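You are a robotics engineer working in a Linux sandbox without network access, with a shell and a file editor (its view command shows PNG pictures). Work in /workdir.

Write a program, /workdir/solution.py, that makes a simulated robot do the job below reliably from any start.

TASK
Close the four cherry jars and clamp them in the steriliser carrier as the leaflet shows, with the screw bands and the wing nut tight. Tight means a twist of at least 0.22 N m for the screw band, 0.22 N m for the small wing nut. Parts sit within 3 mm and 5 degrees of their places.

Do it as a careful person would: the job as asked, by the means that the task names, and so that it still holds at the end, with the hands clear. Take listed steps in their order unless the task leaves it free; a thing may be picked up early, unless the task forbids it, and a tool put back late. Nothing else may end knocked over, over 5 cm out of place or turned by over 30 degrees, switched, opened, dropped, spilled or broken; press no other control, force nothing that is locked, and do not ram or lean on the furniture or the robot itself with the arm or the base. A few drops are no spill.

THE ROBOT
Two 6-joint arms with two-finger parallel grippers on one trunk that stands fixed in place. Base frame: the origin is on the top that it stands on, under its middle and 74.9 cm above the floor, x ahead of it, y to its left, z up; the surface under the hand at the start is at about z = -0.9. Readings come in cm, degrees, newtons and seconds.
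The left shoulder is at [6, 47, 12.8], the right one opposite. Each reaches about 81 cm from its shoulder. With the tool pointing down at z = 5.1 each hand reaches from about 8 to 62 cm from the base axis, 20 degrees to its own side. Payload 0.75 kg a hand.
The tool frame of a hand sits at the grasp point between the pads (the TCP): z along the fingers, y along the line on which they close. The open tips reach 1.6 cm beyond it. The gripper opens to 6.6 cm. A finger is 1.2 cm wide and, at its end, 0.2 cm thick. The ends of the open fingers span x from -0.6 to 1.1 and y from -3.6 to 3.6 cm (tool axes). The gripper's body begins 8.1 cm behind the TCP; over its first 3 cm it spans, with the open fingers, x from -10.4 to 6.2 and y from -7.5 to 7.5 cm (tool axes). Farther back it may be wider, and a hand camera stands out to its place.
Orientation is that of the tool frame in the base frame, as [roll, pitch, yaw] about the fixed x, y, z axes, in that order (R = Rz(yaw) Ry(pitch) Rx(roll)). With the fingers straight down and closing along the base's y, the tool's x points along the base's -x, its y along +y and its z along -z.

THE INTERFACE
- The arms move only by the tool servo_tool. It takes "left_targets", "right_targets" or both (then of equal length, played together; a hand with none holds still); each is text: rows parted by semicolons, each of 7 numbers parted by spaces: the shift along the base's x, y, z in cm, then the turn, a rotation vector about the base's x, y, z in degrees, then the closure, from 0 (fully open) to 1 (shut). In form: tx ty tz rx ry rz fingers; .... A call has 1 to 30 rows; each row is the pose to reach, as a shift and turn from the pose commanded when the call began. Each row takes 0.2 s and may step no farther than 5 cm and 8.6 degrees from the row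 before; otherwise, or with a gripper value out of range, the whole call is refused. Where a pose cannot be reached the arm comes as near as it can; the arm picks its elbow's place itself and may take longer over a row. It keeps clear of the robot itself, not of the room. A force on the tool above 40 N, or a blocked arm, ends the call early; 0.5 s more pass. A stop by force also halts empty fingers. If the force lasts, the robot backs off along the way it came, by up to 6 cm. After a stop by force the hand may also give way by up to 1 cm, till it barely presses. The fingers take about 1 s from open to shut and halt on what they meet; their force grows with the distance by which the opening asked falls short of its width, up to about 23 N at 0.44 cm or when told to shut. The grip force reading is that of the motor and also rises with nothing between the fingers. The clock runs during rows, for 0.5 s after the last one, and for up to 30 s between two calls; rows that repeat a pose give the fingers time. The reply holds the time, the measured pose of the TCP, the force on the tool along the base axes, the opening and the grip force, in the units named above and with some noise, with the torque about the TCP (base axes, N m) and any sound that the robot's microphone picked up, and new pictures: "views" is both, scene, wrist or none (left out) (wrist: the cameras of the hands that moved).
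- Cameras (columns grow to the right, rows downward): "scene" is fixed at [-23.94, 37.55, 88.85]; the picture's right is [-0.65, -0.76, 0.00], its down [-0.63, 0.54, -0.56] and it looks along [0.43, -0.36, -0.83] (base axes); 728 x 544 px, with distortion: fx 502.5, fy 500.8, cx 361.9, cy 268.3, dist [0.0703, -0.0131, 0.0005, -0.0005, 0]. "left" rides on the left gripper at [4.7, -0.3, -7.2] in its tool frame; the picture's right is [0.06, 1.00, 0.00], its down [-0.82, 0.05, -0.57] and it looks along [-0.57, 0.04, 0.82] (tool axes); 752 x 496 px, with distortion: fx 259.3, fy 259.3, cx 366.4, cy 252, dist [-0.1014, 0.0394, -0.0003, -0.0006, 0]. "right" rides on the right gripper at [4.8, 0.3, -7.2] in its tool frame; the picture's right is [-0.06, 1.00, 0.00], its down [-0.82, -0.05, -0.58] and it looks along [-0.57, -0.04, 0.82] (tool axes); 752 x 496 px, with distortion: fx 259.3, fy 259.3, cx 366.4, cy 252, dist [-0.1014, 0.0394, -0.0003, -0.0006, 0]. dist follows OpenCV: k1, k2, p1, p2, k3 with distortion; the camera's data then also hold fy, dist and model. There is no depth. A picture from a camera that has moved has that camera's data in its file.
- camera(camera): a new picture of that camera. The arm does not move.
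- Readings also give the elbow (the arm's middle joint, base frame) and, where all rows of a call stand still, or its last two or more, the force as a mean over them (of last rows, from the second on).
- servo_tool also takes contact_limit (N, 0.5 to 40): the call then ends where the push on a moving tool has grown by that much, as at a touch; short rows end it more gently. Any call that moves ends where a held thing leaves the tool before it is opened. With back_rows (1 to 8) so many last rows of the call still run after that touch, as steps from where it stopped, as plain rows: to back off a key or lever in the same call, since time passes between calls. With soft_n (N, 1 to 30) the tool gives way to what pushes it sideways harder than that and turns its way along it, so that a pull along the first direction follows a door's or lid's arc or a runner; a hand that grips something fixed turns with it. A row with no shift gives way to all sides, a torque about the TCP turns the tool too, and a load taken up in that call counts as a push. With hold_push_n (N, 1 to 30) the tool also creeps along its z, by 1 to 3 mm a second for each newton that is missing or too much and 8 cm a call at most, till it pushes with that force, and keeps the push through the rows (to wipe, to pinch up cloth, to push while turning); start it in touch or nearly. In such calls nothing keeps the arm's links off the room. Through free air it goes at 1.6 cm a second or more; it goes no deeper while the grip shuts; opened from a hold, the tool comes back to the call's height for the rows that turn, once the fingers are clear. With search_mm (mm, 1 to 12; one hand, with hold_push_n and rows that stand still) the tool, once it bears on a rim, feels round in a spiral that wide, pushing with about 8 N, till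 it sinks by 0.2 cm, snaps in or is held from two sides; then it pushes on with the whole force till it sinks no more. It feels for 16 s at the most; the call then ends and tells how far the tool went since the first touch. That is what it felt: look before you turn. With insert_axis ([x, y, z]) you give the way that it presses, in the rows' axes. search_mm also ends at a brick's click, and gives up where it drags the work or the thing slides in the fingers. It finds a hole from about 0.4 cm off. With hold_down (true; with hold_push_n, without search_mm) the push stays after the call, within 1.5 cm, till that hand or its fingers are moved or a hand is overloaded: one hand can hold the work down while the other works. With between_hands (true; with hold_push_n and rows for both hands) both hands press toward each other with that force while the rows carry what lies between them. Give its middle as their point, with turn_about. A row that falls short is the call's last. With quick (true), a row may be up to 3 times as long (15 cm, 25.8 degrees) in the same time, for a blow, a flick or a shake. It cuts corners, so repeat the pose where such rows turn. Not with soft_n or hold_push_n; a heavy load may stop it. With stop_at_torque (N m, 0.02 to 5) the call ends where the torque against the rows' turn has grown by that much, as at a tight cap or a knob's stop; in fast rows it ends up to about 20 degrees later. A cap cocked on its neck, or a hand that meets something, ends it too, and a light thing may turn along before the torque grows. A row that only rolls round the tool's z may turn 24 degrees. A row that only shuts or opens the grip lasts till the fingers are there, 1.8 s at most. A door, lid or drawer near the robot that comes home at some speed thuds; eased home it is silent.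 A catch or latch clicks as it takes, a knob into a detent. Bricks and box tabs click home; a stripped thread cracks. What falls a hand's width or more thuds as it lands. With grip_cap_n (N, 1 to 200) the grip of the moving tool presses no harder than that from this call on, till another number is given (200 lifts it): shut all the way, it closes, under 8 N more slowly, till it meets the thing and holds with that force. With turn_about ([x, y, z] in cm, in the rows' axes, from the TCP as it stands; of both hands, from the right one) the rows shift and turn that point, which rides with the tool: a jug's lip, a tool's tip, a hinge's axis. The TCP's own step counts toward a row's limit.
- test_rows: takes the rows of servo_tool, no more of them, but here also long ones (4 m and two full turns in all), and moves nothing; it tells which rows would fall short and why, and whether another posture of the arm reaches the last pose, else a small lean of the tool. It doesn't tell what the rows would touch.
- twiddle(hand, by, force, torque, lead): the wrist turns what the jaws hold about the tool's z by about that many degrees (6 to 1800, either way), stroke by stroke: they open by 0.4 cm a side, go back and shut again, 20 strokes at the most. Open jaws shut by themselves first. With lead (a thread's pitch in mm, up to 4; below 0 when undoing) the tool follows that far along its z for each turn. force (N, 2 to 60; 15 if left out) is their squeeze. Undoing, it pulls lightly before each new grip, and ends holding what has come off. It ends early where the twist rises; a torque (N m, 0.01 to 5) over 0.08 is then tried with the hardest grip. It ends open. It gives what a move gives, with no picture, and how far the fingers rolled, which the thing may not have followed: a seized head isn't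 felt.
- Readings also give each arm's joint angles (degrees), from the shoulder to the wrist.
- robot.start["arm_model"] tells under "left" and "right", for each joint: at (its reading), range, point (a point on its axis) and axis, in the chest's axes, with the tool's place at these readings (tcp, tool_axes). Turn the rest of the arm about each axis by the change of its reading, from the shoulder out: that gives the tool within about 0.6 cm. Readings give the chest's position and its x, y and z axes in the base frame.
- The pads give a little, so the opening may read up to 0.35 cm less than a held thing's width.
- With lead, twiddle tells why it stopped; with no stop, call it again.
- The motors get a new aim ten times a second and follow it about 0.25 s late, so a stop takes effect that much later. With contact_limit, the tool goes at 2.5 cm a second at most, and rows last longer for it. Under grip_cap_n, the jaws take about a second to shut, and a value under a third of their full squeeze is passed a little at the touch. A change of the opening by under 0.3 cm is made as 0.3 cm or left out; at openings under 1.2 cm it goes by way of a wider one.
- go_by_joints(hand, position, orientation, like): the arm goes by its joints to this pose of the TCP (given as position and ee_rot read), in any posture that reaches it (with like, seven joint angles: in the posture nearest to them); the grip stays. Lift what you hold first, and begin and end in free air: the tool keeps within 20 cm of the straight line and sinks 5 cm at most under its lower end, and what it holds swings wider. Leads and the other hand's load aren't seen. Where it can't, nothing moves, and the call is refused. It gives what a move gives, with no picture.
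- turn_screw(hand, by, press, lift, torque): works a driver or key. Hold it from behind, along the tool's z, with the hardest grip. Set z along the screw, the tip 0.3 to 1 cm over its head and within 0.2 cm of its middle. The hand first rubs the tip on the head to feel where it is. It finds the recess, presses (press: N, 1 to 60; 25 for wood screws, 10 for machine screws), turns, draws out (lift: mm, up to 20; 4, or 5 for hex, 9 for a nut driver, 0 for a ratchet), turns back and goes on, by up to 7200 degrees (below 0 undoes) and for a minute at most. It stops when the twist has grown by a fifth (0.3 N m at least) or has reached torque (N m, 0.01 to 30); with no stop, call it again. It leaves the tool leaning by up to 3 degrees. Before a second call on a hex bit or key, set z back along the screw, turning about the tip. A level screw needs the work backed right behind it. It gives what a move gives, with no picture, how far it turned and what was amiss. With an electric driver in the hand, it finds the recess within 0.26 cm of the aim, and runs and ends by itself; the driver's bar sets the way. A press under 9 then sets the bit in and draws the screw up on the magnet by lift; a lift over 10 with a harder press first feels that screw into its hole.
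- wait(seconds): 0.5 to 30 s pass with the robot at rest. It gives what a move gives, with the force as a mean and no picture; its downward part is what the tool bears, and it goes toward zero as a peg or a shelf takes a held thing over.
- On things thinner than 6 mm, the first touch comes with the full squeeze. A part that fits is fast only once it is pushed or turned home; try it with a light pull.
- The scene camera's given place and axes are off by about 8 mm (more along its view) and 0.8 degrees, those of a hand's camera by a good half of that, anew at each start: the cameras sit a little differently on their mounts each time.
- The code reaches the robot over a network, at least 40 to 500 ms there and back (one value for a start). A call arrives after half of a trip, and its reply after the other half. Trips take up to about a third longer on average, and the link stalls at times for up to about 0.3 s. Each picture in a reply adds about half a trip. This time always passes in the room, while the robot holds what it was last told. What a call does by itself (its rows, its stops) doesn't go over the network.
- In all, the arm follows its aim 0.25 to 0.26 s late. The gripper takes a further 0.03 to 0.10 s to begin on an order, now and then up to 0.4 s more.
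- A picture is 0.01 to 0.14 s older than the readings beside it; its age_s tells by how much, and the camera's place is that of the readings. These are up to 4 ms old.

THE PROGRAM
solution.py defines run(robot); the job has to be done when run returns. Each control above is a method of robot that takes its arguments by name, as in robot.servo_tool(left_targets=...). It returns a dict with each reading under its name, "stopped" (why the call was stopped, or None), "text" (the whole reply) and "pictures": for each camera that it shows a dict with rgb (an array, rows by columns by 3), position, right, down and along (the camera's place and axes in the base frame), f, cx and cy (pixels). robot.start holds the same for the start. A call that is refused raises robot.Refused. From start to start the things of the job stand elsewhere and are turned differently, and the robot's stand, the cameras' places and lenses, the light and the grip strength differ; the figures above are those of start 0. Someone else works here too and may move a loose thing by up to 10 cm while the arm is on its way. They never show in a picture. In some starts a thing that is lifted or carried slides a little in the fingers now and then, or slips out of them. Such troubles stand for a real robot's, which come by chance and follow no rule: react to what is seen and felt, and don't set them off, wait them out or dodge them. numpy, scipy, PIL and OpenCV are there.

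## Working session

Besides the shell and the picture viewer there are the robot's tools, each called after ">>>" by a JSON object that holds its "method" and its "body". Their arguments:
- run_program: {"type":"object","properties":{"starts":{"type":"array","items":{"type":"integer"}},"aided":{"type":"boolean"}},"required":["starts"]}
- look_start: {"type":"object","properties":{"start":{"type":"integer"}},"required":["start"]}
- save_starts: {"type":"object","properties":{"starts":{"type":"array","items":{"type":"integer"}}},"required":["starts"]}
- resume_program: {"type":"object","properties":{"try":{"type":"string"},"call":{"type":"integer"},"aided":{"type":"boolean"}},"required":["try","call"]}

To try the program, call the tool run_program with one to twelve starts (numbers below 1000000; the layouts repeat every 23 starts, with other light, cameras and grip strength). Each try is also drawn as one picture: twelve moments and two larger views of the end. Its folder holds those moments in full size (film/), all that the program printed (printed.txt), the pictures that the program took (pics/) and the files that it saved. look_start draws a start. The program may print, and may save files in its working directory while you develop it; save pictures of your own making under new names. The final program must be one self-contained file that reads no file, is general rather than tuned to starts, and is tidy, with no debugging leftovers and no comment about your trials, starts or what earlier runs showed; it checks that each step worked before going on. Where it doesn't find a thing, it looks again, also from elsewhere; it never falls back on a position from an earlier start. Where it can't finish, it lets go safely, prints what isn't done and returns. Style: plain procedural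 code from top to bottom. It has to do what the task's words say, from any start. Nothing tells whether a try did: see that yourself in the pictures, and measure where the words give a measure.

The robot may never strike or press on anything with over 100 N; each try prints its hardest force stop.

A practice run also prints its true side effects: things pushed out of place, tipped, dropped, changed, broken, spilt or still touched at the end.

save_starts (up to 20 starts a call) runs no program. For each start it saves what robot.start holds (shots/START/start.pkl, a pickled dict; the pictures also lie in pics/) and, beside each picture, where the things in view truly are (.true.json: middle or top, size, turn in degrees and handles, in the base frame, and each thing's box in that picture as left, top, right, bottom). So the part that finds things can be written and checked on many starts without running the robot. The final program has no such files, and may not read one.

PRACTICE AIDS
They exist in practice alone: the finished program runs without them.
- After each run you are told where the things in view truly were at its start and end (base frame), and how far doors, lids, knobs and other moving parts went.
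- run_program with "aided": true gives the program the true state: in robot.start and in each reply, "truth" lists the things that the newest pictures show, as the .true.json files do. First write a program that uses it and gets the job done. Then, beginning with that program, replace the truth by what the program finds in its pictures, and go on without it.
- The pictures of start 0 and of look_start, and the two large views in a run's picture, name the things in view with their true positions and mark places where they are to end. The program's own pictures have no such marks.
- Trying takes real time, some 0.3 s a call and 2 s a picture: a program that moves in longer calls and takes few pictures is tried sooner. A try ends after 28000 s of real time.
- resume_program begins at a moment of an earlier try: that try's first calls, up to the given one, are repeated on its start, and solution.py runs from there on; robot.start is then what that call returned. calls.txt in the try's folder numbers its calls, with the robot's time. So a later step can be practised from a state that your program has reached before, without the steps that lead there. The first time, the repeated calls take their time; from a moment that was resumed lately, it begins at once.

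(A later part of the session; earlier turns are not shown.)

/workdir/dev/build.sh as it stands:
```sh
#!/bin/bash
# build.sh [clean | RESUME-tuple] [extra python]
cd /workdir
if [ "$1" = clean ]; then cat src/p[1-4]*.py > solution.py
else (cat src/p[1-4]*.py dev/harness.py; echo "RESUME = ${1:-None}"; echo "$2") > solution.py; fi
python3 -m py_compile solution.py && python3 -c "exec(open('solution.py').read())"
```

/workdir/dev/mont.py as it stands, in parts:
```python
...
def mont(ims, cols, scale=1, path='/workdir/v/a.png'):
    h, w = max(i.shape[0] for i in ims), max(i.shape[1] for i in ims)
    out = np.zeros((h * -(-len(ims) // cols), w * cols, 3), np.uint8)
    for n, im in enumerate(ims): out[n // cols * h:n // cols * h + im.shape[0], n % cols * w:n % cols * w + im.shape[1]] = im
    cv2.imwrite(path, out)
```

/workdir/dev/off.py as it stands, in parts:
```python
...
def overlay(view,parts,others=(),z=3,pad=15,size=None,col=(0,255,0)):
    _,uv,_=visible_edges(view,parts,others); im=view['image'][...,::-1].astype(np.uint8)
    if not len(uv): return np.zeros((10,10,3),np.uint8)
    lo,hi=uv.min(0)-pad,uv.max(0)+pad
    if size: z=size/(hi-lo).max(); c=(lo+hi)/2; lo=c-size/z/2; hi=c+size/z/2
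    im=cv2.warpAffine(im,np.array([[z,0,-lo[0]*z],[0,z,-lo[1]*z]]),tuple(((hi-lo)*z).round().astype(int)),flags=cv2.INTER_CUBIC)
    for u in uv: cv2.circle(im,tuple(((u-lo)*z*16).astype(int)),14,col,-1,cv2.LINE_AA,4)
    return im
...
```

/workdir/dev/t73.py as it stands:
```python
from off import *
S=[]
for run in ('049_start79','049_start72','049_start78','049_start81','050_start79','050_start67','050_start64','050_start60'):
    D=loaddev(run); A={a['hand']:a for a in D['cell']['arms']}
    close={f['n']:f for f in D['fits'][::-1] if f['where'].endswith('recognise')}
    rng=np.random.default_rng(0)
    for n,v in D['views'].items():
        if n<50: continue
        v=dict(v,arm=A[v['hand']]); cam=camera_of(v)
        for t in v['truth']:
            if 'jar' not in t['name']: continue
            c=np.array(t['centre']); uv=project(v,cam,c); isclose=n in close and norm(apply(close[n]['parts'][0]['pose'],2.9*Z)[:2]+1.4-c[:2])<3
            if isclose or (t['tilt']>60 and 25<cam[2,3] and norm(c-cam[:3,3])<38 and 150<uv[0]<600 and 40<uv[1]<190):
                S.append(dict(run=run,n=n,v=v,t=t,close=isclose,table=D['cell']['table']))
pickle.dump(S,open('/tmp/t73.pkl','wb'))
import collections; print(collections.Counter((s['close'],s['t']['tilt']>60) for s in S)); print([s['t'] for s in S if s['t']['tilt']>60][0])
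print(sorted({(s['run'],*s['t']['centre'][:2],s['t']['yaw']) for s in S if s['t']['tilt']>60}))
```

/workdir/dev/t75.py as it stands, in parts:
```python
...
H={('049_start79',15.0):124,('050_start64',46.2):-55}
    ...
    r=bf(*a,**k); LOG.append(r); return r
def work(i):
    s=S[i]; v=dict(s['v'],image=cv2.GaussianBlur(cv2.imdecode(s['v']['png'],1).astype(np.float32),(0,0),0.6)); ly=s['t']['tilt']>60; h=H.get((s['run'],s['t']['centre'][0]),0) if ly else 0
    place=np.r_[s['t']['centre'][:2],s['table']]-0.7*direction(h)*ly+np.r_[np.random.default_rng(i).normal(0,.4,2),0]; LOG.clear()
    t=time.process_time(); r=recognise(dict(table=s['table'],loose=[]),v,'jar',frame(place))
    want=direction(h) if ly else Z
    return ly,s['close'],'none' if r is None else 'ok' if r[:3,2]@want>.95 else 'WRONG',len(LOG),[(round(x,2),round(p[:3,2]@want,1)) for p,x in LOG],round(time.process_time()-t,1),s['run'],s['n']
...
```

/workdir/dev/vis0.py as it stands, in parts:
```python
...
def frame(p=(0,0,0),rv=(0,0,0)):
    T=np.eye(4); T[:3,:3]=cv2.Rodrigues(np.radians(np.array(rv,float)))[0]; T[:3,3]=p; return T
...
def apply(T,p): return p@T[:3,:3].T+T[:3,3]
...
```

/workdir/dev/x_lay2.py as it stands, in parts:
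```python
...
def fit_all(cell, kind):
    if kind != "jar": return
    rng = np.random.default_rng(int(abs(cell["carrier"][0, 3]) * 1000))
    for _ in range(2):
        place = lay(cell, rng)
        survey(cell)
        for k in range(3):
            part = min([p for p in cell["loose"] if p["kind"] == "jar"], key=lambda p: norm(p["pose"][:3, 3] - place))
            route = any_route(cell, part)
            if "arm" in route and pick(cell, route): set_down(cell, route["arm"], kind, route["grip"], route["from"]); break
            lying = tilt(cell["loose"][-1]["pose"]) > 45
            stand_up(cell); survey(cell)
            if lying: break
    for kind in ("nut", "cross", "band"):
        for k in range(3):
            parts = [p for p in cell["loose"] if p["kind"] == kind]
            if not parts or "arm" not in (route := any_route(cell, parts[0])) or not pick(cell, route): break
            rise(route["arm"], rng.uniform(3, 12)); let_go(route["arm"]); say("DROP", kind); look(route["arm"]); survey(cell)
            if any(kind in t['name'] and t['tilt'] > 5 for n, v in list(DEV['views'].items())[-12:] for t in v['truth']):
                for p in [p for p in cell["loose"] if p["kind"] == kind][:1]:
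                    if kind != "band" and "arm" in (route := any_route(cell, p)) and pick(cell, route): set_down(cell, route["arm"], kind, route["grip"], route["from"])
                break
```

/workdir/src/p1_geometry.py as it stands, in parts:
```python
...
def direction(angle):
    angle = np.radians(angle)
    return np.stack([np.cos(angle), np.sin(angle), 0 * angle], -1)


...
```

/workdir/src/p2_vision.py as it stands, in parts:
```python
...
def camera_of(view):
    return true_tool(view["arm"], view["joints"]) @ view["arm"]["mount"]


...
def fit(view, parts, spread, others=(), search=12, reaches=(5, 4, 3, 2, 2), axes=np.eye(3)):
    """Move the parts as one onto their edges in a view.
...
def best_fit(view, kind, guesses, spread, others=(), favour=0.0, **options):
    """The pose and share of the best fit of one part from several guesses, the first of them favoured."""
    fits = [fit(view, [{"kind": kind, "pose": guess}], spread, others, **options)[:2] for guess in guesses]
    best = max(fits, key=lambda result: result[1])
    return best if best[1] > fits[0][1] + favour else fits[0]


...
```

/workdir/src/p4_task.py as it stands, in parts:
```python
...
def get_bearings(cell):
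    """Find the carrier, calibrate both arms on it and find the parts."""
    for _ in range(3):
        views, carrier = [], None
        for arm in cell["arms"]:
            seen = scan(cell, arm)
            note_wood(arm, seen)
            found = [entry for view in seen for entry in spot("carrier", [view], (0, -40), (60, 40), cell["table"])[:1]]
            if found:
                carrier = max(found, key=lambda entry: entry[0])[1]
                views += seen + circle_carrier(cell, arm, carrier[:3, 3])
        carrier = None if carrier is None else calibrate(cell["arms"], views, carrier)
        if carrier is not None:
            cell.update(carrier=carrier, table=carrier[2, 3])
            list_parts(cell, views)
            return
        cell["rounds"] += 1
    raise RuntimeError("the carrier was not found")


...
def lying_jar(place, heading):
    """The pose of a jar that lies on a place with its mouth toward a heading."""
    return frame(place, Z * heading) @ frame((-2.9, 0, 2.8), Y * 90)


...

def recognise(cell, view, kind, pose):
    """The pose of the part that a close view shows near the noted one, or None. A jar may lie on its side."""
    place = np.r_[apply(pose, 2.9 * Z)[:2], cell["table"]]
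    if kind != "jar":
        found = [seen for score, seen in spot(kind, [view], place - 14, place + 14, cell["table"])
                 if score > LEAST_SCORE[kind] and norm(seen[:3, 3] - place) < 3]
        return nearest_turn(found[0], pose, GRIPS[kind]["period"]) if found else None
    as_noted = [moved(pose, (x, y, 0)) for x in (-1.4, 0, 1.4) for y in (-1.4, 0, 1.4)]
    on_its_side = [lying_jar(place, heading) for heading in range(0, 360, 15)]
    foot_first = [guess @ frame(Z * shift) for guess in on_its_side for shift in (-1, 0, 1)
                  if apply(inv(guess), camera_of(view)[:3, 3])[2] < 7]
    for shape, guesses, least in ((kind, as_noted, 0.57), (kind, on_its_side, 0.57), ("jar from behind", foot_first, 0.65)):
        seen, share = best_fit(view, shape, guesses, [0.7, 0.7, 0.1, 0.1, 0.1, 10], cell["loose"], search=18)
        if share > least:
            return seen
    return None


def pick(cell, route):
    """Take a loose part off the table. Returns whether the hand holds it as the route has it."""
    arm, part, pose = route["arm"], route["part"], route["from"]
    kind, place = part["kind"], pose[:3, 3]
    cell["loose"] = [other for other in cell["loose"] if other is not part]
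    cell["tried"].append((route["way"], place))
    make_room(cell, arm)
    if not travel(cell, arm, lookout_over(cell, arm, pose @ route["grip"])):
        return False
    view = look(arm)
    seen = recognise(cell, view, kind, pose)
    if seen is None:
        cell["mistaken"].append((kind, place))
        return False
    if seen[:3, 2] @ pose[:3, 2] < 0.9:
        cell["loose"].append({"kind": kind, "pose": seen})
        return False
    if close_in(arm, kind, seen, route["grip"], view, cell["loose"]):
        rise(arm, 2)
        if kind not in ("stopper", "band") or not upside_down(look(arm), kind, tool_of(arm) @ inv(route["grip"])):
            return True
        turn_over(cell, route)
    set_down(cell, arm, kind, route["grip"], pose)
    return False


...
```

```bash
cd /workdir/dev; grep -E "^(248|251) " ../runs/050_start79/trace.txt | cut -c1-260; grep -E "^(224) " ../runs/050_start67/trace.txt | cut -c1-260; python3 picmont.py a.png 050_start79:248 050_start67:224 050_start79:251 050_start64:148; cat picmont.py
```

```text
248 t518   . l pick>look 1 [15.09 -2.62 19.  ] tl [0.  0.5] q5 8.0 F [-1.6, 6.8, -1.4] Tz -0.08 w 6.59 0.1  
248 t518  fit pick>recognise jar [15.09 -2.18 -0.86] yaw -90 d [ 1.49  2.02  0.02  0.01  0.01 -0.06] share 0.42 TRUE [14.4, -2.2] -1.4 yaw -145.0 tilt 90
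248 t518  fit pick>recognise jar [16.46 -5.28  1.75] yaw 127 d [  4.36  -2.48  -0.17   0.02  -0.01 124.85] share 0.60 TRUE [14.4, -2.2] -1.4 yaw -145.0 tilt 90
248 t518 RECOGNISE (array([16.46, -5.28,  1.75]), array([-0.57,  0.82,  0.  ]))
248 t518 PICK False
248 t518 RIGHTING jar tilt 90 None
248 t518 RIGHTING jar tilt 90 (('jar', 'right', -45), 2.7067804735167416, array([ 14., -14.]))
248 t518 TURNING (('jar', 'right', 90), array([  9.1, -10. ]), array([1., 0.]))
251 t531   . r relay>pick>look 1 [14.69 -2.89 16.52] tl [-0.2 -0.4] q5 -47.3 F [-1.6, -6.9, -1.8] Tz -0.05 w 6.59 0.0  
251 t531  fit relay>pick>recognise jar [16.4  -5.18  1.65] yaw 129 d [ 1.34  1.5  -0.09 -0.01 -0.01  0.27] share 0.68 TRUE [14.4, -2.2] -1.4 yaw -145.0 tilt 90
251 t531 RECOGNISE (array([16.4 , -5.18,  1.65]), array([-0.58,  0.82,  0.  ]))
251 t531  fit relay>pick>close_in jar [16.38 -5.15  1.59] yaw -76 d [-0.02  0.04 -0.07 -0.01 -0.01  0.06] share 0.65 TRUE [14.4, -2.2] -1.4 yaw -145.0 tilt 90
224 t474   . l pick>look 1 [19.84 18.14 19.43] tl [ 0.3 -0.8] q5 7.9 F [1.1, -0.5, 1.5] Tz -0.1 w 6.58 0.2  
224 t474  fit pick>recognise jar [20.22 19.19 -0.4 ] yaw -75 d [ 2.02  2.39 -0.01 -0.    0.    0.02] share 0.46 TRUE [20.0, 18.4] -1.3 yaw 96.0 tilt 90
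224 t474  fit pick>recognise jar [17.14 17.96  2.39] yaw 8 d [ 0.44 -0.24 -0.02  0.   -0.01  5.37] share 0.63 TRUE [20.0, 18.4] -1.3 yaw 96.0 tilt 90
224 t474 RECOGNISE (array([17.14, 17.96,  2.39]), array([1.  , 0.09, 0.  ]))
224 t474 PICK False
224 t474 RIGHTING jar tilt 90 None
224 t474 RIGHTING jar tilt 90 None
224 t474 RIGHTING jar tilt 90 None
224 t474 RIGHTING jar tilt 90 None
224 t474 RIGHTING jar tilt 90 None
224 t474 RIGHTING jar tilt 90 (('jar', 'left', -55), 2.043001258814111, array([34., 30.]))
224 t474 TURNING (('jar', 'left', 90), array([21.45,  9.49]), array([-0.5 ,  0.87]))
import sys,glob,cv2,numpy as np
ims=[]
for a in sys.argv[2:]:
    r,n=a.split(':'); f=glob.glob(f'/workdir/runs/{r}/pics/{int(n):03d}_*.png')[0]
    im=cv2.resize(cv2.imread(f),(500,330),interpolation=cv2.INTER_AREA); cv2.putText(im,r[-2:]+' '+f.split('/')[-1],(5,20),0,0.6,(0,255,255),2); ims.append(im)
while len(ims)%3: ims.append(ims[0]*0)
cv2.imwrite('/workdir/v/'+sys.argv[1],np.vstack([np.hstack(ims[i:i+3]) for i in range(0,len(ims),3)]))Traceback (most recent call last):
  File "/workdir/dev/picmont.py", line 4, in <module>
    r,n=a.split(':'); f=glob.glob(f'/workdir/runs/{r}/pics/{int(n):03d}_*.png')[0]
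                        ~~~~~~~~~~~~~~~~~~~~~~~~~~~~~~~~~~~~~~~~~~~~~~~~~~~~~~~^^^
IndexError: list index out of range
```

View /workdir/v/a.png

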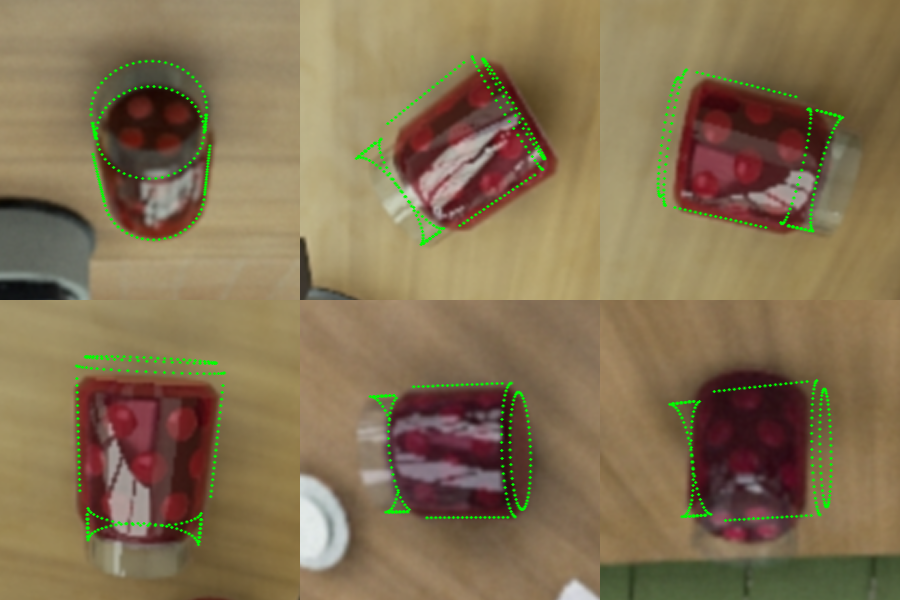

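```bash
cd /workdir; python3 - <<'E'
p='src/p4_task.py'; s=open(p).read()
old=s[s.index("    on_its_side = [lying_jar"):s.index("    for shape, guesses, least")]
new='''    on_its_side = [lying_jar(place, heading) @ frame(Z * shift) for heading in range(0, 360, 15) for shift in (-1, 0, 1)]
    foot_first = [guess for guess in on_its_side if (inv(guess) @ camera_of(view))[2, 3] < 7]
'''
s=s.replace(old,new); open(p,'w').write(s)
E
cd dev; OMP_NUM_THREADS=1 timeout 550 python3 t75.py
```

```text
[((False, True, 'ok', 1), 28), ((True, False, 'WRONG', 1), 3), ((True, False, 'WRONG', 2), 4), ((True, False, 'ok', 2), 10), ((True, False, 'ok', 3), 7), ((True, True, 'WRONG', 2), 1), ((True, True, 'ok', 2), 23), ((True, True, 'ok', 3), 3)]
(True, True, 'ok', 3, [(0.44, 0.0), (0.52, 1.0), (0.74, 1.0)], 3.9, '049_start79', 302)
(True, True, 'ok', 3, [(0.37, 0.0), (0.54, 1.0), (0.7, 1.0)], 4.3, '050_start79', 251)
(True, True, 'WRONG', 2, [(0.4, -0.0), (0.76, -1.0)], 2.3, '050_start79', 271)
(True, False, 'WRONG', 1, [(0.58, -0.0)], 0.3, '050_start67', 216)
(True, False, 'WRONG', 2, [(0.55, -0.0), (0.62, 0.0)], 2.2, '050_start64', 117)
(True, False, 'WRONG', 1, [(0.57, 0.0)], 0.3, '050_start64', 144)
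(True, True, 'ok', 3, [(0.45, 0.0), (0.55, 0.0), (0.69, 1.0)], 3.6, '050_start64', 148)
(True, False, 'WRONG', 1, [(0.59, -0.0)], 0.3, '050_start64', 223)
(True, False, 'WRONG', 2, [(0.53, -0.0), (0.61, 0.0)], 2.2, '050_start64', 354)
(True, False, 'WRONG', 2, [(0.55, -0.0), (0.61, 0.0)], 2.4, '050_start64', 473)
(True, False, 'WRONG', 2, [(0.56, -0.0), (0.67, 0.0)], 2.3, '050_start64', 591)
```

```bash
cd /workdir/dev; sed -i "s/S.append(dict(run=run,n=n,v=v,t=t,close=isclose,/S.append(dict(noted=moved([f for f in D['fits'] if f['n']==n][0]['parts'][0]['pose'],(1.4,1.4,0)) if isclose else None,run=run,n=n,v=v,t=t,close=isclose,/" t73.py; python3 t73.py >/dev/null
cat > t76.py <<'E'
exec(open('t75.py').read().split('def work')[0])
S=[s for s in S if s['close'] and s['t']['tilt']>60]
src=open('/workdir/src/p4_task.py').read(); src=src[src.index('def recognise'):src.index('def pick(')]
def work(a):
    i,k=a; s=S[i]; v=dict(s['v'],image=cv2.GaussianBlur(cv2.imdecode(s['v']['png'],1).astype(np.float32),(0,0),0.6)); h=H.get((s['run'],s['t']['centre'][0]),0)
    place=np.r_[apply(s['noted'],2.9*Z)[:2],s['table']]+np.r_[np.random.default_rng(i+100*k).normal(0,.4*(k>0),2),0]; LOG.clear()
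    r=recognise(dict(table=s['table'],loose=[]),v,'jar',frame(place)); want=direction(h)
    return 'none' if r is None else 'ok' if r[:3,2]@want>.95 else 'WRONG',len(LOG),[(round(x,2),round(p[:3,2]@want,1)) for p,x in LOG],s['run'],s['n'],k
import collections
for name,t in (('shifts',src),('none',src.replace('(-1, 0, 1)','(0,)'))):
    exec(t)
    with Pool(2) as P: R=P.map(work,[(i,k) for i in range(len(S)) for k in range(3)])
    print(name,sorted(collections.Counter(r[:2] for r in R).items()))
    for r in R:
        if r[0]!='ok': print(r)
E
OMP_NUM_THREADS=1 timeout 570 python3 t76.py
```

```text
shifts [(('WRONG', 2), 3), (('ok', 2), 67), (('ok', 3), 11)]
('WRONG', 2, [(0.41, -0.0), (0.74, -1.0)], '050_start79', 271, 0)
('WRONG', 2, [(0.41, -0.0), (0.74, -1.0)], '050_start79', 271, 1)
('WRONG', 2, [(0.4, -0.0), (0.75, -1.0)], '050_start79', 271, 2)
none [(('WRONG', 2), 1), (('none', 3), 8), (('ok', 2), 58), (('ok', 3), 14)]
('none', 3, [(0.39, -0.0), (0.44, 1.0), (0.39, 1.0)], '049_start79', 207, 2)
('none', 3, [(0.44, 0.0), (0.54, -1.0), (0.5, 1.0)], '049_start79', 234, 2)
('none', 3, [(0.42, 0.0), (0.53, 1.0), (0.44, 1.0)], '050_start79', 248, 1)
('none', 3, [(0.46, 0.0), (0.52, 1.0), (0.46, 1.0)], '050_start79', 248, 2)
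('WRONG', 2, [(0.4, -0.0), (0.75, -1.0)], '050_start79', 271, 2)
('none', 3, [(0.42, -0.0), (0.57, 1.0), (0.48, -1.0)], '050_start67', 226, 1)
('none', 3, [(0.44, -0.0), (0.51, 1.0), (0.36, 1.0)], '050_start64', 148, 1)
('none', 3, [(0.38, 0.0), (0.45, 1.0), (0.38, 1.0)], '050_start64', 148, 2)
('none', 3, [(0.4, -0.0), (0.5, -1.0), (0.46, -1.0)], '050_start60', 112, 1)
```

```bash
cd /workdir/dev; cat > t77.py <<'E'
exec(open('t75.py').read().split('def work')[0])
ims=[]
for s in S:
    if s['run']=='050_start79' and s['n']==271:
        v=dict(s['v'],image=cv2.GaussianBlur(cv2.imdecode(s['v']['png'],1).astype(np.float32),(0,0),0.6)); h=H.get((s['run'],s['t']['centre'][0]),0)
        place=np.r_[apply(s['noted'],2.9*Z)[:2],s['table']]; r=recognise(dict(table=s['table'],loose=[]),v,'jar',frame(place)); ims.append(overlay(v,[dict(kind='jar',pose=r)],size=400,pad=30))
        r,sh,_=fit(v,[dict(kind='jar',pose=lying_jar(place,h))],[0.7,0.7,0.1,0.1,0.1,10],search=18); print(sh); ims.append(overlay(v,[dict(kind='jar',pose=r)],size=400,pad=30))
mont(ims,2)
E
python3 t77.py
```

```text
0.725
```

View /workdir/v/a.png

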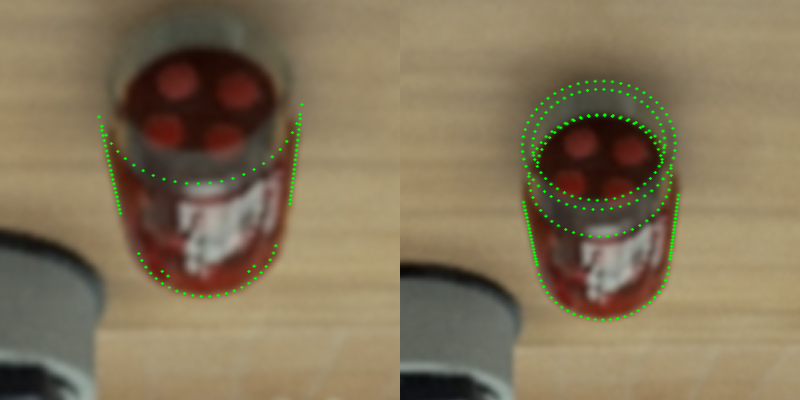

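```bash
cd /workdir; python3 - <<'E'
p='src/p4_task.py'; s=open(p).read()
old=s[s.index("    foot_first = [guess"):s.index("        seen, share = best_fit(view, shape")]
new='''    mouth_first = [guess for guess in on_its_side if (inv(guess) @ camera_of(view))[2, 3] > 0]
    foot_first = [guess for guess in on_its_side if (inv(guess) @ camera_of(view))[2, 3] < 7]
    for shape, guesses, least in ((kind, as_noted, 0.57), (kind, mouth_first, 0.57), ("jar from behind", foot_first, 0.62)):
'''
s=s.replace(old,new); open(p,'w').write(s)
E
cd dev; sed -i "s/for name,t in .*/for name,t in (('shifts',src),):/; s/if r\[0\]!='ok': print/if r[0]!='ok' or r[1]==3: print/" t76.py; OMP_NUM_THREADS=1 timeout 570 python3 t76.py
```

```text
shifts [(('WRONG', 2), 2), (('ok', 2), 63), (('ok', 3), 16)]
('ok', 3, [(0.45, -0.0), (0.49, 0.1), (0.73, 1.0)], '049_start79', 302, 0)
('ok', 3, [(0.45, -0.0), (0.49, -0.0), (0.73, 1.0)], '049_start79', 302, 1)
('ok', 3, [(0.45, -0.0), (0.48, -0.0), (0.73, 1.0)], '049_start79', 302, 2)
('ok', 3, [(0.33, -0.0), (0.5, -1.0), (0.7, 1.0)], '050_start79', 251, 0)
('ok', 3, [(0.36, 0.0), (0.51, -1.0), (0.72, 1.0)], '050_start79', 251, 1)
('ok', 3, [(0.35, -0.0), (0.51, -1.0), (0.7, 1.0)], '050_start79', 251, 2)
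('ok', 3, [(0.51, 0.0), (0.52, -0.2), (0.74, 1.0)], '050_start67', 76, 0)
('ok', 3, [(0.5, 0.0), (0.52, -1.0), (0.74, 1.0)], '050_start67', 76, 1)
('ok', 3, [(0.52, -0.0), (0.55, -1.0), (0.77, 1.0)], '050_start67', 76, 2)
('ok', 3, [(0.44, -0.0), (0.56, -1.0), (0.71, 1.0)], '050_start67', 226, 0)
('WRONG', 2, [(0.42, -0.0), (0.57, -1.0)], '050_start67', 226, 1)
('WRONG', 2, [(0.47, -0.0), (0.59, -1.0)], '050_start67', 226, 2)
('ok', 3, [(0.43, 0.0), (0.49, -0.0), (0.71, 1.0)], '050_start64', 121, 0)
('ok', 3, [(0.45, 0.0), (0.49, 0.1), (0.71, 1.0)], '050_start64', 121, 1)
('ok', 3, [(0.45, 0.0), (0.46, -0.0), (0.72, 1.0)], '050_start64', 121, 2)
('ok', 3, [(0.45, 0.0), (0.54, -0.0), (0.7, 1.0)], '050_start64', 148, 0)
('ok', 3, [(0.44, -0.0), (0.36, -0.1), (0.7, 1.0)], '050_start64', 148, 1)
('ok', 3, [(0.38, 0.0), (0.54, -0.0), (0.7, 1.0)], '050_start64', 148, 2)
```

```bash
cd /workdir; sed -i 's/(kind, mouth_first, 0.57), ("jar from behind", foot_first, 0.62)/(kind, mouth_first, 0.63), ("jar from behind", foot_first, 0.63)/' src/p4_task.py; cd dev; sed -i "s/ or r\[1\]==3: print/: print/" t76.py; OMP_NUM_THREADS=1 timeout 570 python3 t76.py
```

```text
shifts [(('none', 3), 1), (('ok', 2), 54), (('ok', 3), 26)]
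('none', 3, [(0.44, 0.0), (0.61, 1.0), (0.5, 1.0)], '049_start79', 234, 2)
```

```bash
cd /workdir; python3 - <<'E'
s=open('dev/x_lay2.py').read(); s=s[:s.index('    for kind in ("nut", "cross", "band")')].replace('for _ in range(2):\n        place = lay','for _ in range(3):\n        place = lay'); open('dev/x_lay3.py','w').write(s)
E
dev/build.sh None "$(cat dev/x_lay3.py)"; sed -n 270,290p src/p4_task.py
```

```text
def recognise(cell, view, kind, pose):
    """The pose of the part that a close view shows near the noted one, or None. A jar may lie on its side."""
    place = np.r_[apply(pose, 2.9 * Z)[:2], cell["table"]]
    if kind != "jar":
        found = [seen for score, seen in spot(kind, [view], place - 14, place + 14, cell["table"])
                 if score > LEAST_SCORE[kind] and norm(seen[:3, 3] - place) < 3]
        return nearest_turn(found[0], pose, GRIPS[kind]["period"]) if found else None
    as_noted = [moved(pose, (x, y, 0)) for x in (-1.4, 0, 1.4) for y in (-1.4, 0, 1.4)]
    on_its_side = [lying_jar(place, heading) @ frame(Z * shift) for heading in range(0, 360, 15) for shift in (-1, 0, 1)]
    mouth_first = [guess for guess in on_its_side if (inv(guess) @ camera_of(view))[2, 3] > 0]
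    foot_first = [guess for guess in on_its_side if (inv(guess) @ camera_of(view))[2, 3] < 7]
    for shape, guesses, least in ((kind, as_noted, 0.57), (kind, mouth_first, 0.63), ("jar from behind", foot_first, 0.63)):
        seen, share = best_fit(view, shape, guesses, [0.7, 0.7, 0.1, 0.1, 0.1, 10], cell["loose"], search=18)
        if share > least:
            return seen
    return None


def pick(cell, route):
    """Take a loose part off the table. Returns whether the hand holds it as the route has it."""
    arm, part, pose = route["arm"], route["part"], route["from"]
```

>>> {"method": "run_program", "body": {"starts": [64,67,62,72], "aided": true}}

```text
start 64: the program ran to its end; ended at 888 s after 424 calls; force stops 0; side effects: none; picture: runs/051_start64/film.png
truly, at the start (base frame, cm): small cherry jar middle [32.3, 21.2, 2.9], turned -171.0 degrees; glass stopper middle [10.9, -2.4, 0.3], turned -101.0 degrees; small cherry jar middle [9.4, 12.7, 2.9], turned 117.0 degrees; glass stopper middle [36.4, -17.3, 0.3], turned 119.0 degrees; small cherry jar middle [36.8, 50.5, 2.9], turned 142.0 degrees; glass stopper middle [54.4, 15.6, 0.3], turned -144.0 degrees; small cherry jar middle [18.2, 34.7, 2.9], turned 23.0 degrees; glass stopper middle [54.7, -20.9, 0.3], turned -176.0 degrees; hold-down cross middle [49.5, 37.1, 0.4], turned -91.0 degrees; screw band middle [26.8, -23.2, 0.1], turned 90.0 degrees; screw band middle [28.7, -37.5, 0.1], turned -74.0 degrees; screw band middle [13.8, -17.2, 0.1], turned -7.0 degrees; screw band middle [47.0, -13.0, 0.1], turned -2.0 degrees; small wing nut middle [23.5, 49.8, 0.2], turned 71.0 degrees; steriliser carrier middle [31.6, 4.5, 5.6], turned -91.0 degrees; leaflet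 middle [73.5, 6.6, 12.6], turned -91.0 degrees
truly, at the end (base frame, cm): small cherry jar middle [32.3, 21.2, 2.9], turned -171.0 degrees; glass stopper middle [10.9, -2.4, 0.3], turned -101.0 degrees; glass stopper middle [36.4, -17.3, 0.3], turned 119.0 degrees; small cherry jar middle [37.7, 29.9, 2.9], turned 121.0 degrees; glass stopper middle [54.4, 15.6, 0.3], turned -144.0 degrees; small cherry jar middle [15.6, 13.7, 2.9], turned -175.0 degrees; glass stopper middle [54.7, -20.9, 0.3], turned -176.0 degrees; hold-down cross middle [49.5, 37.1, 0.4], turned -91.0 degrees; screw band middle [26.8, -23.2, 0.1], turned 90.0 degrees; screw band middle [28.7, -37.5, 0.1], turned -74.0 degrees; screw band middle [13.8, -17.2, 0.1], turned -7.0 degrees; screw band middle [47.0, -13.0, 0.1], turned -2.0 degrees; small wing nut middle [23.5, 49.8, 0.2], turned 71.0 degrees
Done: the jars are closed and clamped.

start 67: the program ran to its end; ended at 741 s after 382 calls; force stops 0; side effects: none; picture: runs/051_start67/film.png
truly, at the start (base frame, cm): small cherry jar middle [17.7, 18.8, 3.4], turned -151.0 degrees; glass stopper middle [33.6, -43.7, 0.7], turned -45.0 degrees; small cherry jar middle [16.0, 29.4, 3.4], turned -134.0 degrees; glass stopper middle [27.6, -24.3, 0.7], turned 104.0 degrees; small cherry jar middle [33.0, 13.8, 3.4], turned 118.0 degrees; glass stopper middle [42.2, -31.7, 0.7], turned -125.0 degrees; small cherry jar middle [29.0, 23.5, 3.4], turned -110.0 degrees; glass stopper middle [52.2, -10.5, 0.7], turned -67.0 degrees; hold-down cross middle [48.9, 18.3, 0.9], turned -121.0 degrees; screw band middle [24.3, -40.9, 0.6], turned 122.0 degrees; screw band middle [10.3, -11.7, 0.6], turned -11.0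 degrees; screw band middle [51.3, 0.5, 0.6], turned 62.0 degrees; screw band middle [6.7, -29.8, 0.6], turned -68.0 degrees; small wing nut middle [38.7, 38.7, 0.7], turned -68.0 degrees; steriliser carrier middle [28.7, -3.7, 6.0], turned -94.0 degrees; leaflet middle [70.3, 2.3, 13.0], turned -94.0 degrees
truly, at the end (base frame, cm): small cherry jar middle [15.1, 13.9, 3.4], turned 53.0 degrees; glass stopper middle [33.6, -43.7, 0.7], turned -45.0 degrees; small cherry jar middle [39.1, 27.7, 2.6], turned 129.0 degrees; glass stopper middle [27.6, -24.3, 0.7], turned 104.0 degrees; small cherry jar middle [35.8, -28.0, 3.4], turned 148.0 degrees; glass stopper middle [42.2, -31.7, 0.7], turned -125.0 degrees; small cherry jar middle [29.0, 23.5, 3.4], turned -110.0 degrees; glass stopper middle [52.2, -10.5, 0.7], turned -67.0 degrees; hold-down cross middle [48.9, 18.3, 0.9], turned -121.0 degrees; screw band middle [24.3, -40.9, 0.6], turned 122.0 degrees; screw band middle [10.3, -11.7, 0.6], turned -11.0 degrees; screw band middle [51.3, 0.5, 0.6], turned 62.0 degrees; screw band middle [6.7, -29.8, 0.6], turned -68.0 degrees; small wing nut middle [38.7, 38.7, 0.7], turned -68.0 degrees
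The left arm halted: stopped in row 3 (left hand): the held thing left the tool; the commanded pose is now the measured one
The right arm halted: stopped in row 4 (right hand): the held thing left the tool; the commanded pose is now the measured one
Done: the jars are closed and clamped.

start 62: the program ran to its end; ended at 514 s after 258 calls; force stops 0; side effects: none; picture: runs/051_start62/film.png
truly, at the start (base frame, cm): small cherry jar middle [23.6, 15.2, 3.6], turned -86.0 degrees; glass stopper middle [21.5, -39.9, 0.9], turned -1.0 degrees; small cherry jar middle [6.7, 8.9, 3.6], turned 39.0 degrees; glass stopper middle [32.1, -20.2, 0.9], turned 130.0 degrees; small cherry jar middle [53.1, 21.0, 3.6], turned -16.0 degrees; glass stopper middle [23.6, -21.4, 0.9], turned 168.0 degrees; small cherry jar middle [22.7, 24.7, 3.6], turned -150.0 degrees; glass stopper middle [31.3, -31.0, 0.9], turned 38.0 degrees; hold-down cross middle [36.4, 19.7, 1.1], turned 85.0 degrees; screw band middle [12.0, -28.3, 0.8], turned -153.0 degrees; screw band middle [11.4, -12.5, 0.8], turned -81.0 degrees; screw band middle [45.6, -10.1, 0.8], turned -114.0 degrees; screw band middle [51.1, -22.8, 0.8], turned -104.0 degrees; small wing nut middle [14.0, 20.3, 0.9], turned 72.0 degrees; steriliser carrier middle [28.4, -3.2, 6.3], turned -94.0 degrees; leaflet middle [72.2, 4.6, 13.3], turned -89.0 degrees
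truly, at the end (base frame, cm): small cherry jar middle [21.2, 9.2, 2.8], turned -21.0 degrees; glass stopper middle [21.5, -39.9, 0.9], turned -1.0 degrees; small cherry jar middle [6.7, 8.9, 3.6], turned 39.0 degrees; glass stopper middle [32.1, -20.2, 0.9], turned 130.0 degrees; small cherry jar middle [46.9, -0.3, 2.8], turned 78.0 degrees; glass stopper middle [23.6, -21.4, 0.9], turned 168.0 degrees; small cherry jar middle [22.5, 24.7, 3.6], turned -150.0 degrees; glass stopper middle [31.3, -31.0, 0.9], turned 38.0 degrees; hold-down cross middle [36.4, 19.7, 1.1], turned 85.0 degrees; screw band middle [12.0, -28.3, 0.8], turned -153.0 degrees; screw band middle [11.4, -12.5, 0.8], turned -81.0 degrees; screw band middle [45.6, -10.1, 0.8], turned -114.0 degrees; screw band middle [51.1, -22.8, 0.8], turned -104.0 degrees; small wing nut middle [14.0, 20.3, 0.9], turned 72.0 degrees
The left arm halted: stopped in row 4 (left hand): the held thing left the tool; the commanded pose is now the measured one
Done: the jars are closed and clamped.

start 72: the program ran to its end; ended at 687 s after 352 calls; force stops 0; side effects: none; picture: runs/051_start72/film.png
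truly, at the start (base frame, cm): small cherry jar middle [25.1, 25.2, 3.1], turned -57.0 degrees; glass stopper middle [36.3, -32.9, 0.5], turned -170.0 degrees; small cherry jar middle [34.7, 26.1, 3.1], turned 125.0 degrees; glass stopper middle [10.8, -17.0, 0.5], turned -46.0 degrees; small cherry jar middle [46.8, -4.2, 3.1], turned 49.0 degrees; glass stopper middle [49.7, -13.7, 0.5], turned -113.0 degrees; small cherry jar middle [47.1, 30.7, 3.1], turned -61.0 degrees; glass stopper middle [30.9, -23.7, 0.5], turned -172.0 degrees; hold-down cross middle [52.8, 15.1, 0.6], turned 78.0 degrees; screw band middle [22.0, -23.1, 0.3], turned -170.0 degrees; screw band middle [13.2, -27.1, 0.3], turned -92.0 degrees; screw band middle [32.7, -13.5, 0.3], turned 70.0 degrees; screw band middle [50.3, -23.5, 0.3], turned -92.0 degrees; small wing nut middle [8.1, 30.4, 0.4], turned -126.0 degrees; steriliser carrier middle [30.1, 2.4, 5.8], turned -95.0 degrees
truly, at the end (base frame, cm): small cherry jar middle [25.1, 25.2, 3.1], turned -57.0 degrees; glass stopper middle [36.3, -32.9, 0.5], turned -170.0 degrees; small cherry jar middle [34.7, 26.1, 3.1], turned 125.0 degrees; glass stopper middle [10.8, -17.0, 0.5], turned -46.0 degrees; small cherry jar middle [21.1, 16.2, 3.1], turned 100.0 degrees; glass stopper middle [49.7, -13.7, 0.5], turned -113.0 degrees; small cherry jar middle [47.1, 30.7, 3.1], turned -61.0 degrees; glass stopper middle [30.9, -23.7, 0.5], turned -172.0 degrees; hold-down cross middle [52.8, 15.1, 0.6], turned 78.0 degrees; screw band middle [22.0, -23.1, 0.3], turned -170.0 degrees; screw band middle [13.2, -27.1, 0.3], turned -92.0 degrees; screw band middle [32.7, -13.5, 0.3], turned 70.0 degrees; screw band middle [50.3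, -23.5, 0.3], turned -92.0 degrees; small wing nut middle [8.1, 30.4, 0.4], turned -126.0 degrees
Done: the jars are closed and clamped.
```

```bash
cd /workdir; for s in 62 67; do echo == $s; grep -E "LAY|RECOGNISE|TURNING|TRUTH|!!|GRASP|CLOSE_IN|SET_DOWN|RIGHTING.*\(\(|fit .*recognise" runs/051_start$s/trace.txt | sed -E 's/ d \[[^]]*\]//; s/array//g; s/  +/ /g' | cut -c1-150 | grep -v -E "GRASP True|CLOSE_IN True|SET_DOWN True"; done
```

```text
== 62
52 t119 fit relay>pick>recognise jar [24.31 15.2 -0.21] yaw 165 share 0.79 TRUE [23.6, 15.2] 0.0 yaw -86.0 tilt 0
52 t119 RECOGNISE (([24.31, 15.2 , -0.21]), ([ 0., -0., 1.]))
60 t130 !! relay>set_down>travel stopped in row 4 (left hand): the held thing left the tool; the commanded pose is now the measured one {}
68 t146 fit relay>pick>recognise jar [46.48 29.9 2.64] yaw -128 share 0.22 TRUE [53.1, 21.0] 0.0 yaw -16.0 tilt 0
68 t146 fit relay>pick>recognise jar [48.14 26.37 2.63] yaw -63 share 0.05 TRUE [53.1, 21.0] 0.0 yaw -16.0 tilt 0
68 t146 fit relay>pick>recognise jar from behind [48.23 28.14 2.63] yaw 135 share 0.08 
68 t146 RECOGNISE None
68 t146 LAY False [45.13 30.43 2.62] [ 0.99 -0.15 0. ]
93 t191 TRUTH [('jar', 21.0, 9.0, 3.0, 90)]
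95 t204 fit pick>recognise jar [53.97 20.78 -0.19] yaw -30 share 0.74 TRUE [53.1, 21.0] 0.0 yaw -16.0 tilt 0
95 t204 RECOGNISE (([53.97, 20.78, -0.19]), ([-0., 0., 1.]))
117 t245 fit relay>pick>recognise jar [52.5 20.85 -0.19] yaw -120 share 0.76 TRUE [51.8, 21.2] 0.0 yaw -16.0 tilt 0
117 t245 RECOGNISE (([52.5 , 20.85, -0.19]), ([0., 0., 1.]))
136 t287 fit relay>pick>recognise jar [48.49 -2.5 2.59] yaw -81 share 0.62 TRUE [47.5, 0.9] -0.6 yaw -171.0 tilt 90
136 t287 RECOGNISE (([48.49, -2.5 , 2.59]), ([-0.16, 0.99, -0. ]))
154 t312 LAY True [43.16 0.61 2.62] [ 0.98 -0.21 0. ]
178 t348 TRUTH [('jar', 21.0, 9.0, 3.0, 90), ('jar', 47.0, -0.0, 3.0, 90)]
180 t362 fit pick>recognise jar [46.1 -1.73 -0.21] yaw 45 share 0.42 TRUE [46.9, -0.3] -0.7 yaw 78.0 tilt 90
180 t362 fit pick>recognise jar [43.93 0.68 2.66] yaw 157 share 0.44 TRUE [46.9, -0.3] -0.7 yaw 78.0 tilt 90
180 t362 fit pick>recognise jar from behind [43.78 0.23 2.58] yaw -11 share 0.69 
180 t362 RECOGNISE (([43.78, 0.23, 2.58]), ([ 0.98, -0.21, 0. ]))
180 t362 RIGHTING jar tilt 90 (('jar', 'left', 55), 2.509964022216395, ([44., 30.]))
180 t362 TURNING (('jar', 'left', 120), ([41.1, 30. ]), ([1., 0.]))
183 t378 fit relay>pick>recognise jar [44.14 0.13 2.45] yaw 166 share 0.48 TRUE [46.9, -0.3] -0.7 yaw 78.0 tilt 90
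183 t378 fit relay>pick>recognise jar [44.86 -4.99 2.62] yaw 73 share 0.32 TRUE [46.9, -0.3] -0.7 yaw 78.0 tilt 90
183 t378 fit relay>pick>recognise jar from behind [43.82 0.23 2.57] yaw 169 share 0.62 
183 t378 RECOGNISE None
208 t422 TRUTH [('jar', 21.0, 9.0, 3.0, 90), ('jar', 47.0, -0.0, 3.0, 90)]
210 t436 fit relay>pick>recognise jar [22. 23.4 -0.18] yaw -30 share 0.00 TRUE [22.7, 24.7] 0.0 yaw -150.0 tilt 0
210 t436 fit relay>pick>recognise jar [20.02 22.85 2.62] yaw 30 share 0.00 TRUE [22.7, 24.7] 0.0 yaw -150.0 tilt 0
210 t436 fit relay>pick>recognise jar from behind [19.5 24.8 2.62] yaw 0 share 0.00 
210 t436 RECOGNISE None
235 t475 TRUTH [('jar', 21.0, 9.0, 3.0, 90), ('jar', 47.0, -0.0, 3.0, 90)]
237 t487 fit pick>recognise jar [23.44 24.74 -0.18] yaw -45 share 0.82 TRUE [22.7, 24.7] 0.0 yaw -150.0 tilt 0
237 t487 RECOGNISE (([23.44, 24.74, -0.18]), ([0., 0., 1.]))
== 67
52 t123 fit relay>pick>recognise jar [16.38 28.99 -0.47] yaw -135 share 0.84 TRUE [16.0, 29.4] -0.2 yaw -134.0 tilt 0
52 t123 RECOGNISE (([16.38, 28.99, -0.47]), ([0., 0., 1.]))
70 t155 fit relay>pick>recognise jar [37.87 31.92 2.32] yaw -48 share 0.64 TRUE [39.4, 29.5] -1.4 yaw -138.0 tilt 90
70 t155 RECOGNISE (([37.87, 31.92, 2.32]), ([ 0.67, -0.75, 0. ]))
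84 t177 LAY True [42.26 29.81 2.41] [-0.78 -0.63 0. ]
109 t216 TRUTH [('jar', 38.0, 29.0, 3.0, 90)]
111 t228 fit pick>recognise jar [38.41 29.09 -0.34] yaw -30 share 0.45 TRUE [37.8, 28.6] -1.2 yaw 129.0 tilt 90
111 t228 fit pick>recognise jar [41.4 30.68 2.34] yaw -144 share 0.76 TRUE [37.8, 28.6] -1.2 yaw 129.0 tilt 90
111 t228 RECOGNISE (([41.4 , 30.68, 2.34]), ([-0.78, -0.62, 0. ]))
111 t228 RIGHTING jar tilt 90 (('jar', 'left', -45), 2.6863891367701482, ([38., 30.]))
111 t228 TURNING (('jar', 'left', -90), ([11.45, 7.49]), ([-0.5 , 0.87]))
113 t239 fit relay>pick>recognise jar [41.36 30.65 2.19] yaw -142 share 0.65 TRUE [37.8, 28.6] -1.2 yaw 129.0 tilt 90
113 t239 RECOGNISE (([41.36, 30.65, 2.19]), ([-0.78, -0.62, 0. ]))
122 t251 !! relay>pick>rise stopped in row 3 (left hand): the held thing left the tool; the commanded pose is now the measured one {}
124 t254 SET_DOWN False
149 t294 TRUTH [('jar', 39.0, 28.0, 3.0, 90)]
151 t314 fit relay>pick>recognise jar [18.17 18.55 -0.43] yaw 45 share 0.74 TRUE [17.7, 18.8] -0.2 yaw -151.0 tilt 0
151 t314 RECOGNISE (([18.17, 18.55, -0.43]), ([0., 0., 1.]))
173 t352 fit relay>pick>recognise jar [ 40.42 -23.72 2.2 ] yaw -30 share 0.72 TRUE [37.0, -21.7] -0.9 yaw -120.0 tilt 90
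173 t352 RECOGNISE (([ 40.42, -23.72, 2.2 ]), ([-0.86, 0.51, -0. ]))
192 t378 LAY True [16.9 3.88 2.41] [-1. 0.04 0. ]
216 t415 TRUTH [('jar', 13.0, 4.0, 3.0, 90), ('jar', 39.0, 28.0, 3.0, 90)]
218 t428 fit pick>recognise jar [13.49 4.62 -0.45] yaw -75 share 0.50 TRUE [12.8, 4.1] -0.6 yaw -92.0 tilt 90
218 t428 fit pick>recognise jar [16.89 3.81 2.3 ] yaw 176 share 0.75 TRUE [12.8, 4.1] -0.6 yaw -92.0 tilt 90
218 t428 RECOGNISE (([16.89, 3.81, 2.3 ]), ([-1. , 0.05, 0. ]))
218 t428 RIGHTING jar tilt 90 (('jar', 'left', 55), 2.3128513500407544, ([16., 14.]))
218 t428 TURNING (('jar', 'left', -90), ([21.45, 9.49]), ([-0.5 , 0.87]))
220 t438 fit relay>pick>recognise jar [16.91 3.92 2.12] yaw -2 share 0.79 TRUE [12.8, 4.1] -0.6 yaw -92.0 tilt 90
220 t438 RECOGNISE (([16.91, 3.92, 2.12]), ([-1. , 0.04, -0. ]))
236 t462 RIGHTING jar tilt 90 (('jar', 'left', 55), 2.3128513500407544, ([16., 14.]))
238 t469 fit relay>pick>recognise jar [21.99 10.19 2.3 ] yaw -59 share 0.79 TRUE [19.5, 13.3] -0.5 yaw 31.0 tilt 90
238 t469 RECOGNISE (([21.99, 10.19, 2.3 ]), ([-0.51, 0.86, -0. ]))
278 t533 TRUTH [('jar', 39.0, 28.0, 3.0, 90)]
280 t546 fit relay>pick>recognise jar [33.91 14.16 -0.57] yaw 60 share 0.73 TRUE [33.0, 13.8] -0.2 yaw 118.0 tilt 0
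280 t546 RECOGNISE (([33.91, 14.16, -0.57]), ([-0., -0., 1.]))
300 t591 fit relay>pick>recognise jar [ 35.89 -24.16 2.28] yaw -129 share 0.65 TRUE [37.8, -21.2] -1.4 yaw 141.0 tilt 90
300 t591 RECOGNISE (([ 35.89, -24.16, 2.28]), ([ 0.63, 0.78, -0. ]))
309 t604 !! relay>set_down>travel stopped in row 4 (right hand): the held thing left the tool; the commanded pose is now the measured one {}
311 t606 SET_DOWN False
311 t606 LAY False [ 43.3 -23.06 2.41] [0.93 0.36 0. ]
335 t643 TRUTH [('jar', 36.0, -23.0, 3.0, 90), ('jar', 39.0, 28.0, 3.0, 90)]
337 t655 fit pick>recognise jar [ 36.7 -23.86 -0.39] yaw 45 share 0.42 TRUE [36.5, -23.2] -1.2 yaw 138.0 tilt 90
337 t655 fit pick>recognise jar [ 32.67 -20.97 2.4 ] yaw 139 share 0.44 TRUE [36.5, -23.2] -1.2 yaw 138.0 tilt 90
337 t655 fit pick>recognise jar from behind [ 34.41 -26.07 2.29] yaw -131 share 0.79 
337 t655 RECOGNISE (([ 34.41, -26.07, 2.29]), ([ 0.68, 0.74, -0. ]))
337 t655 RIGHTING jar tilt 90 (('jar', 'right', 55), 2.392927474244484, ([ 36., -28.]))
339 t668 fit relay>pick>recognise jar [ 34.42 -26.08 2.26] yaw -132 share 0.77 TRUE [36.5, -23.2] -1.2 yaw 138.0 tilt 90
339 t668 RECOGNISE (([ 34.42, -26.08, 2.26]), ([ 0.67, 0.74, -0. ]))
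378 t728 TRUTH [('jar', 39.0, 28.0, 3.0, 90)]
```

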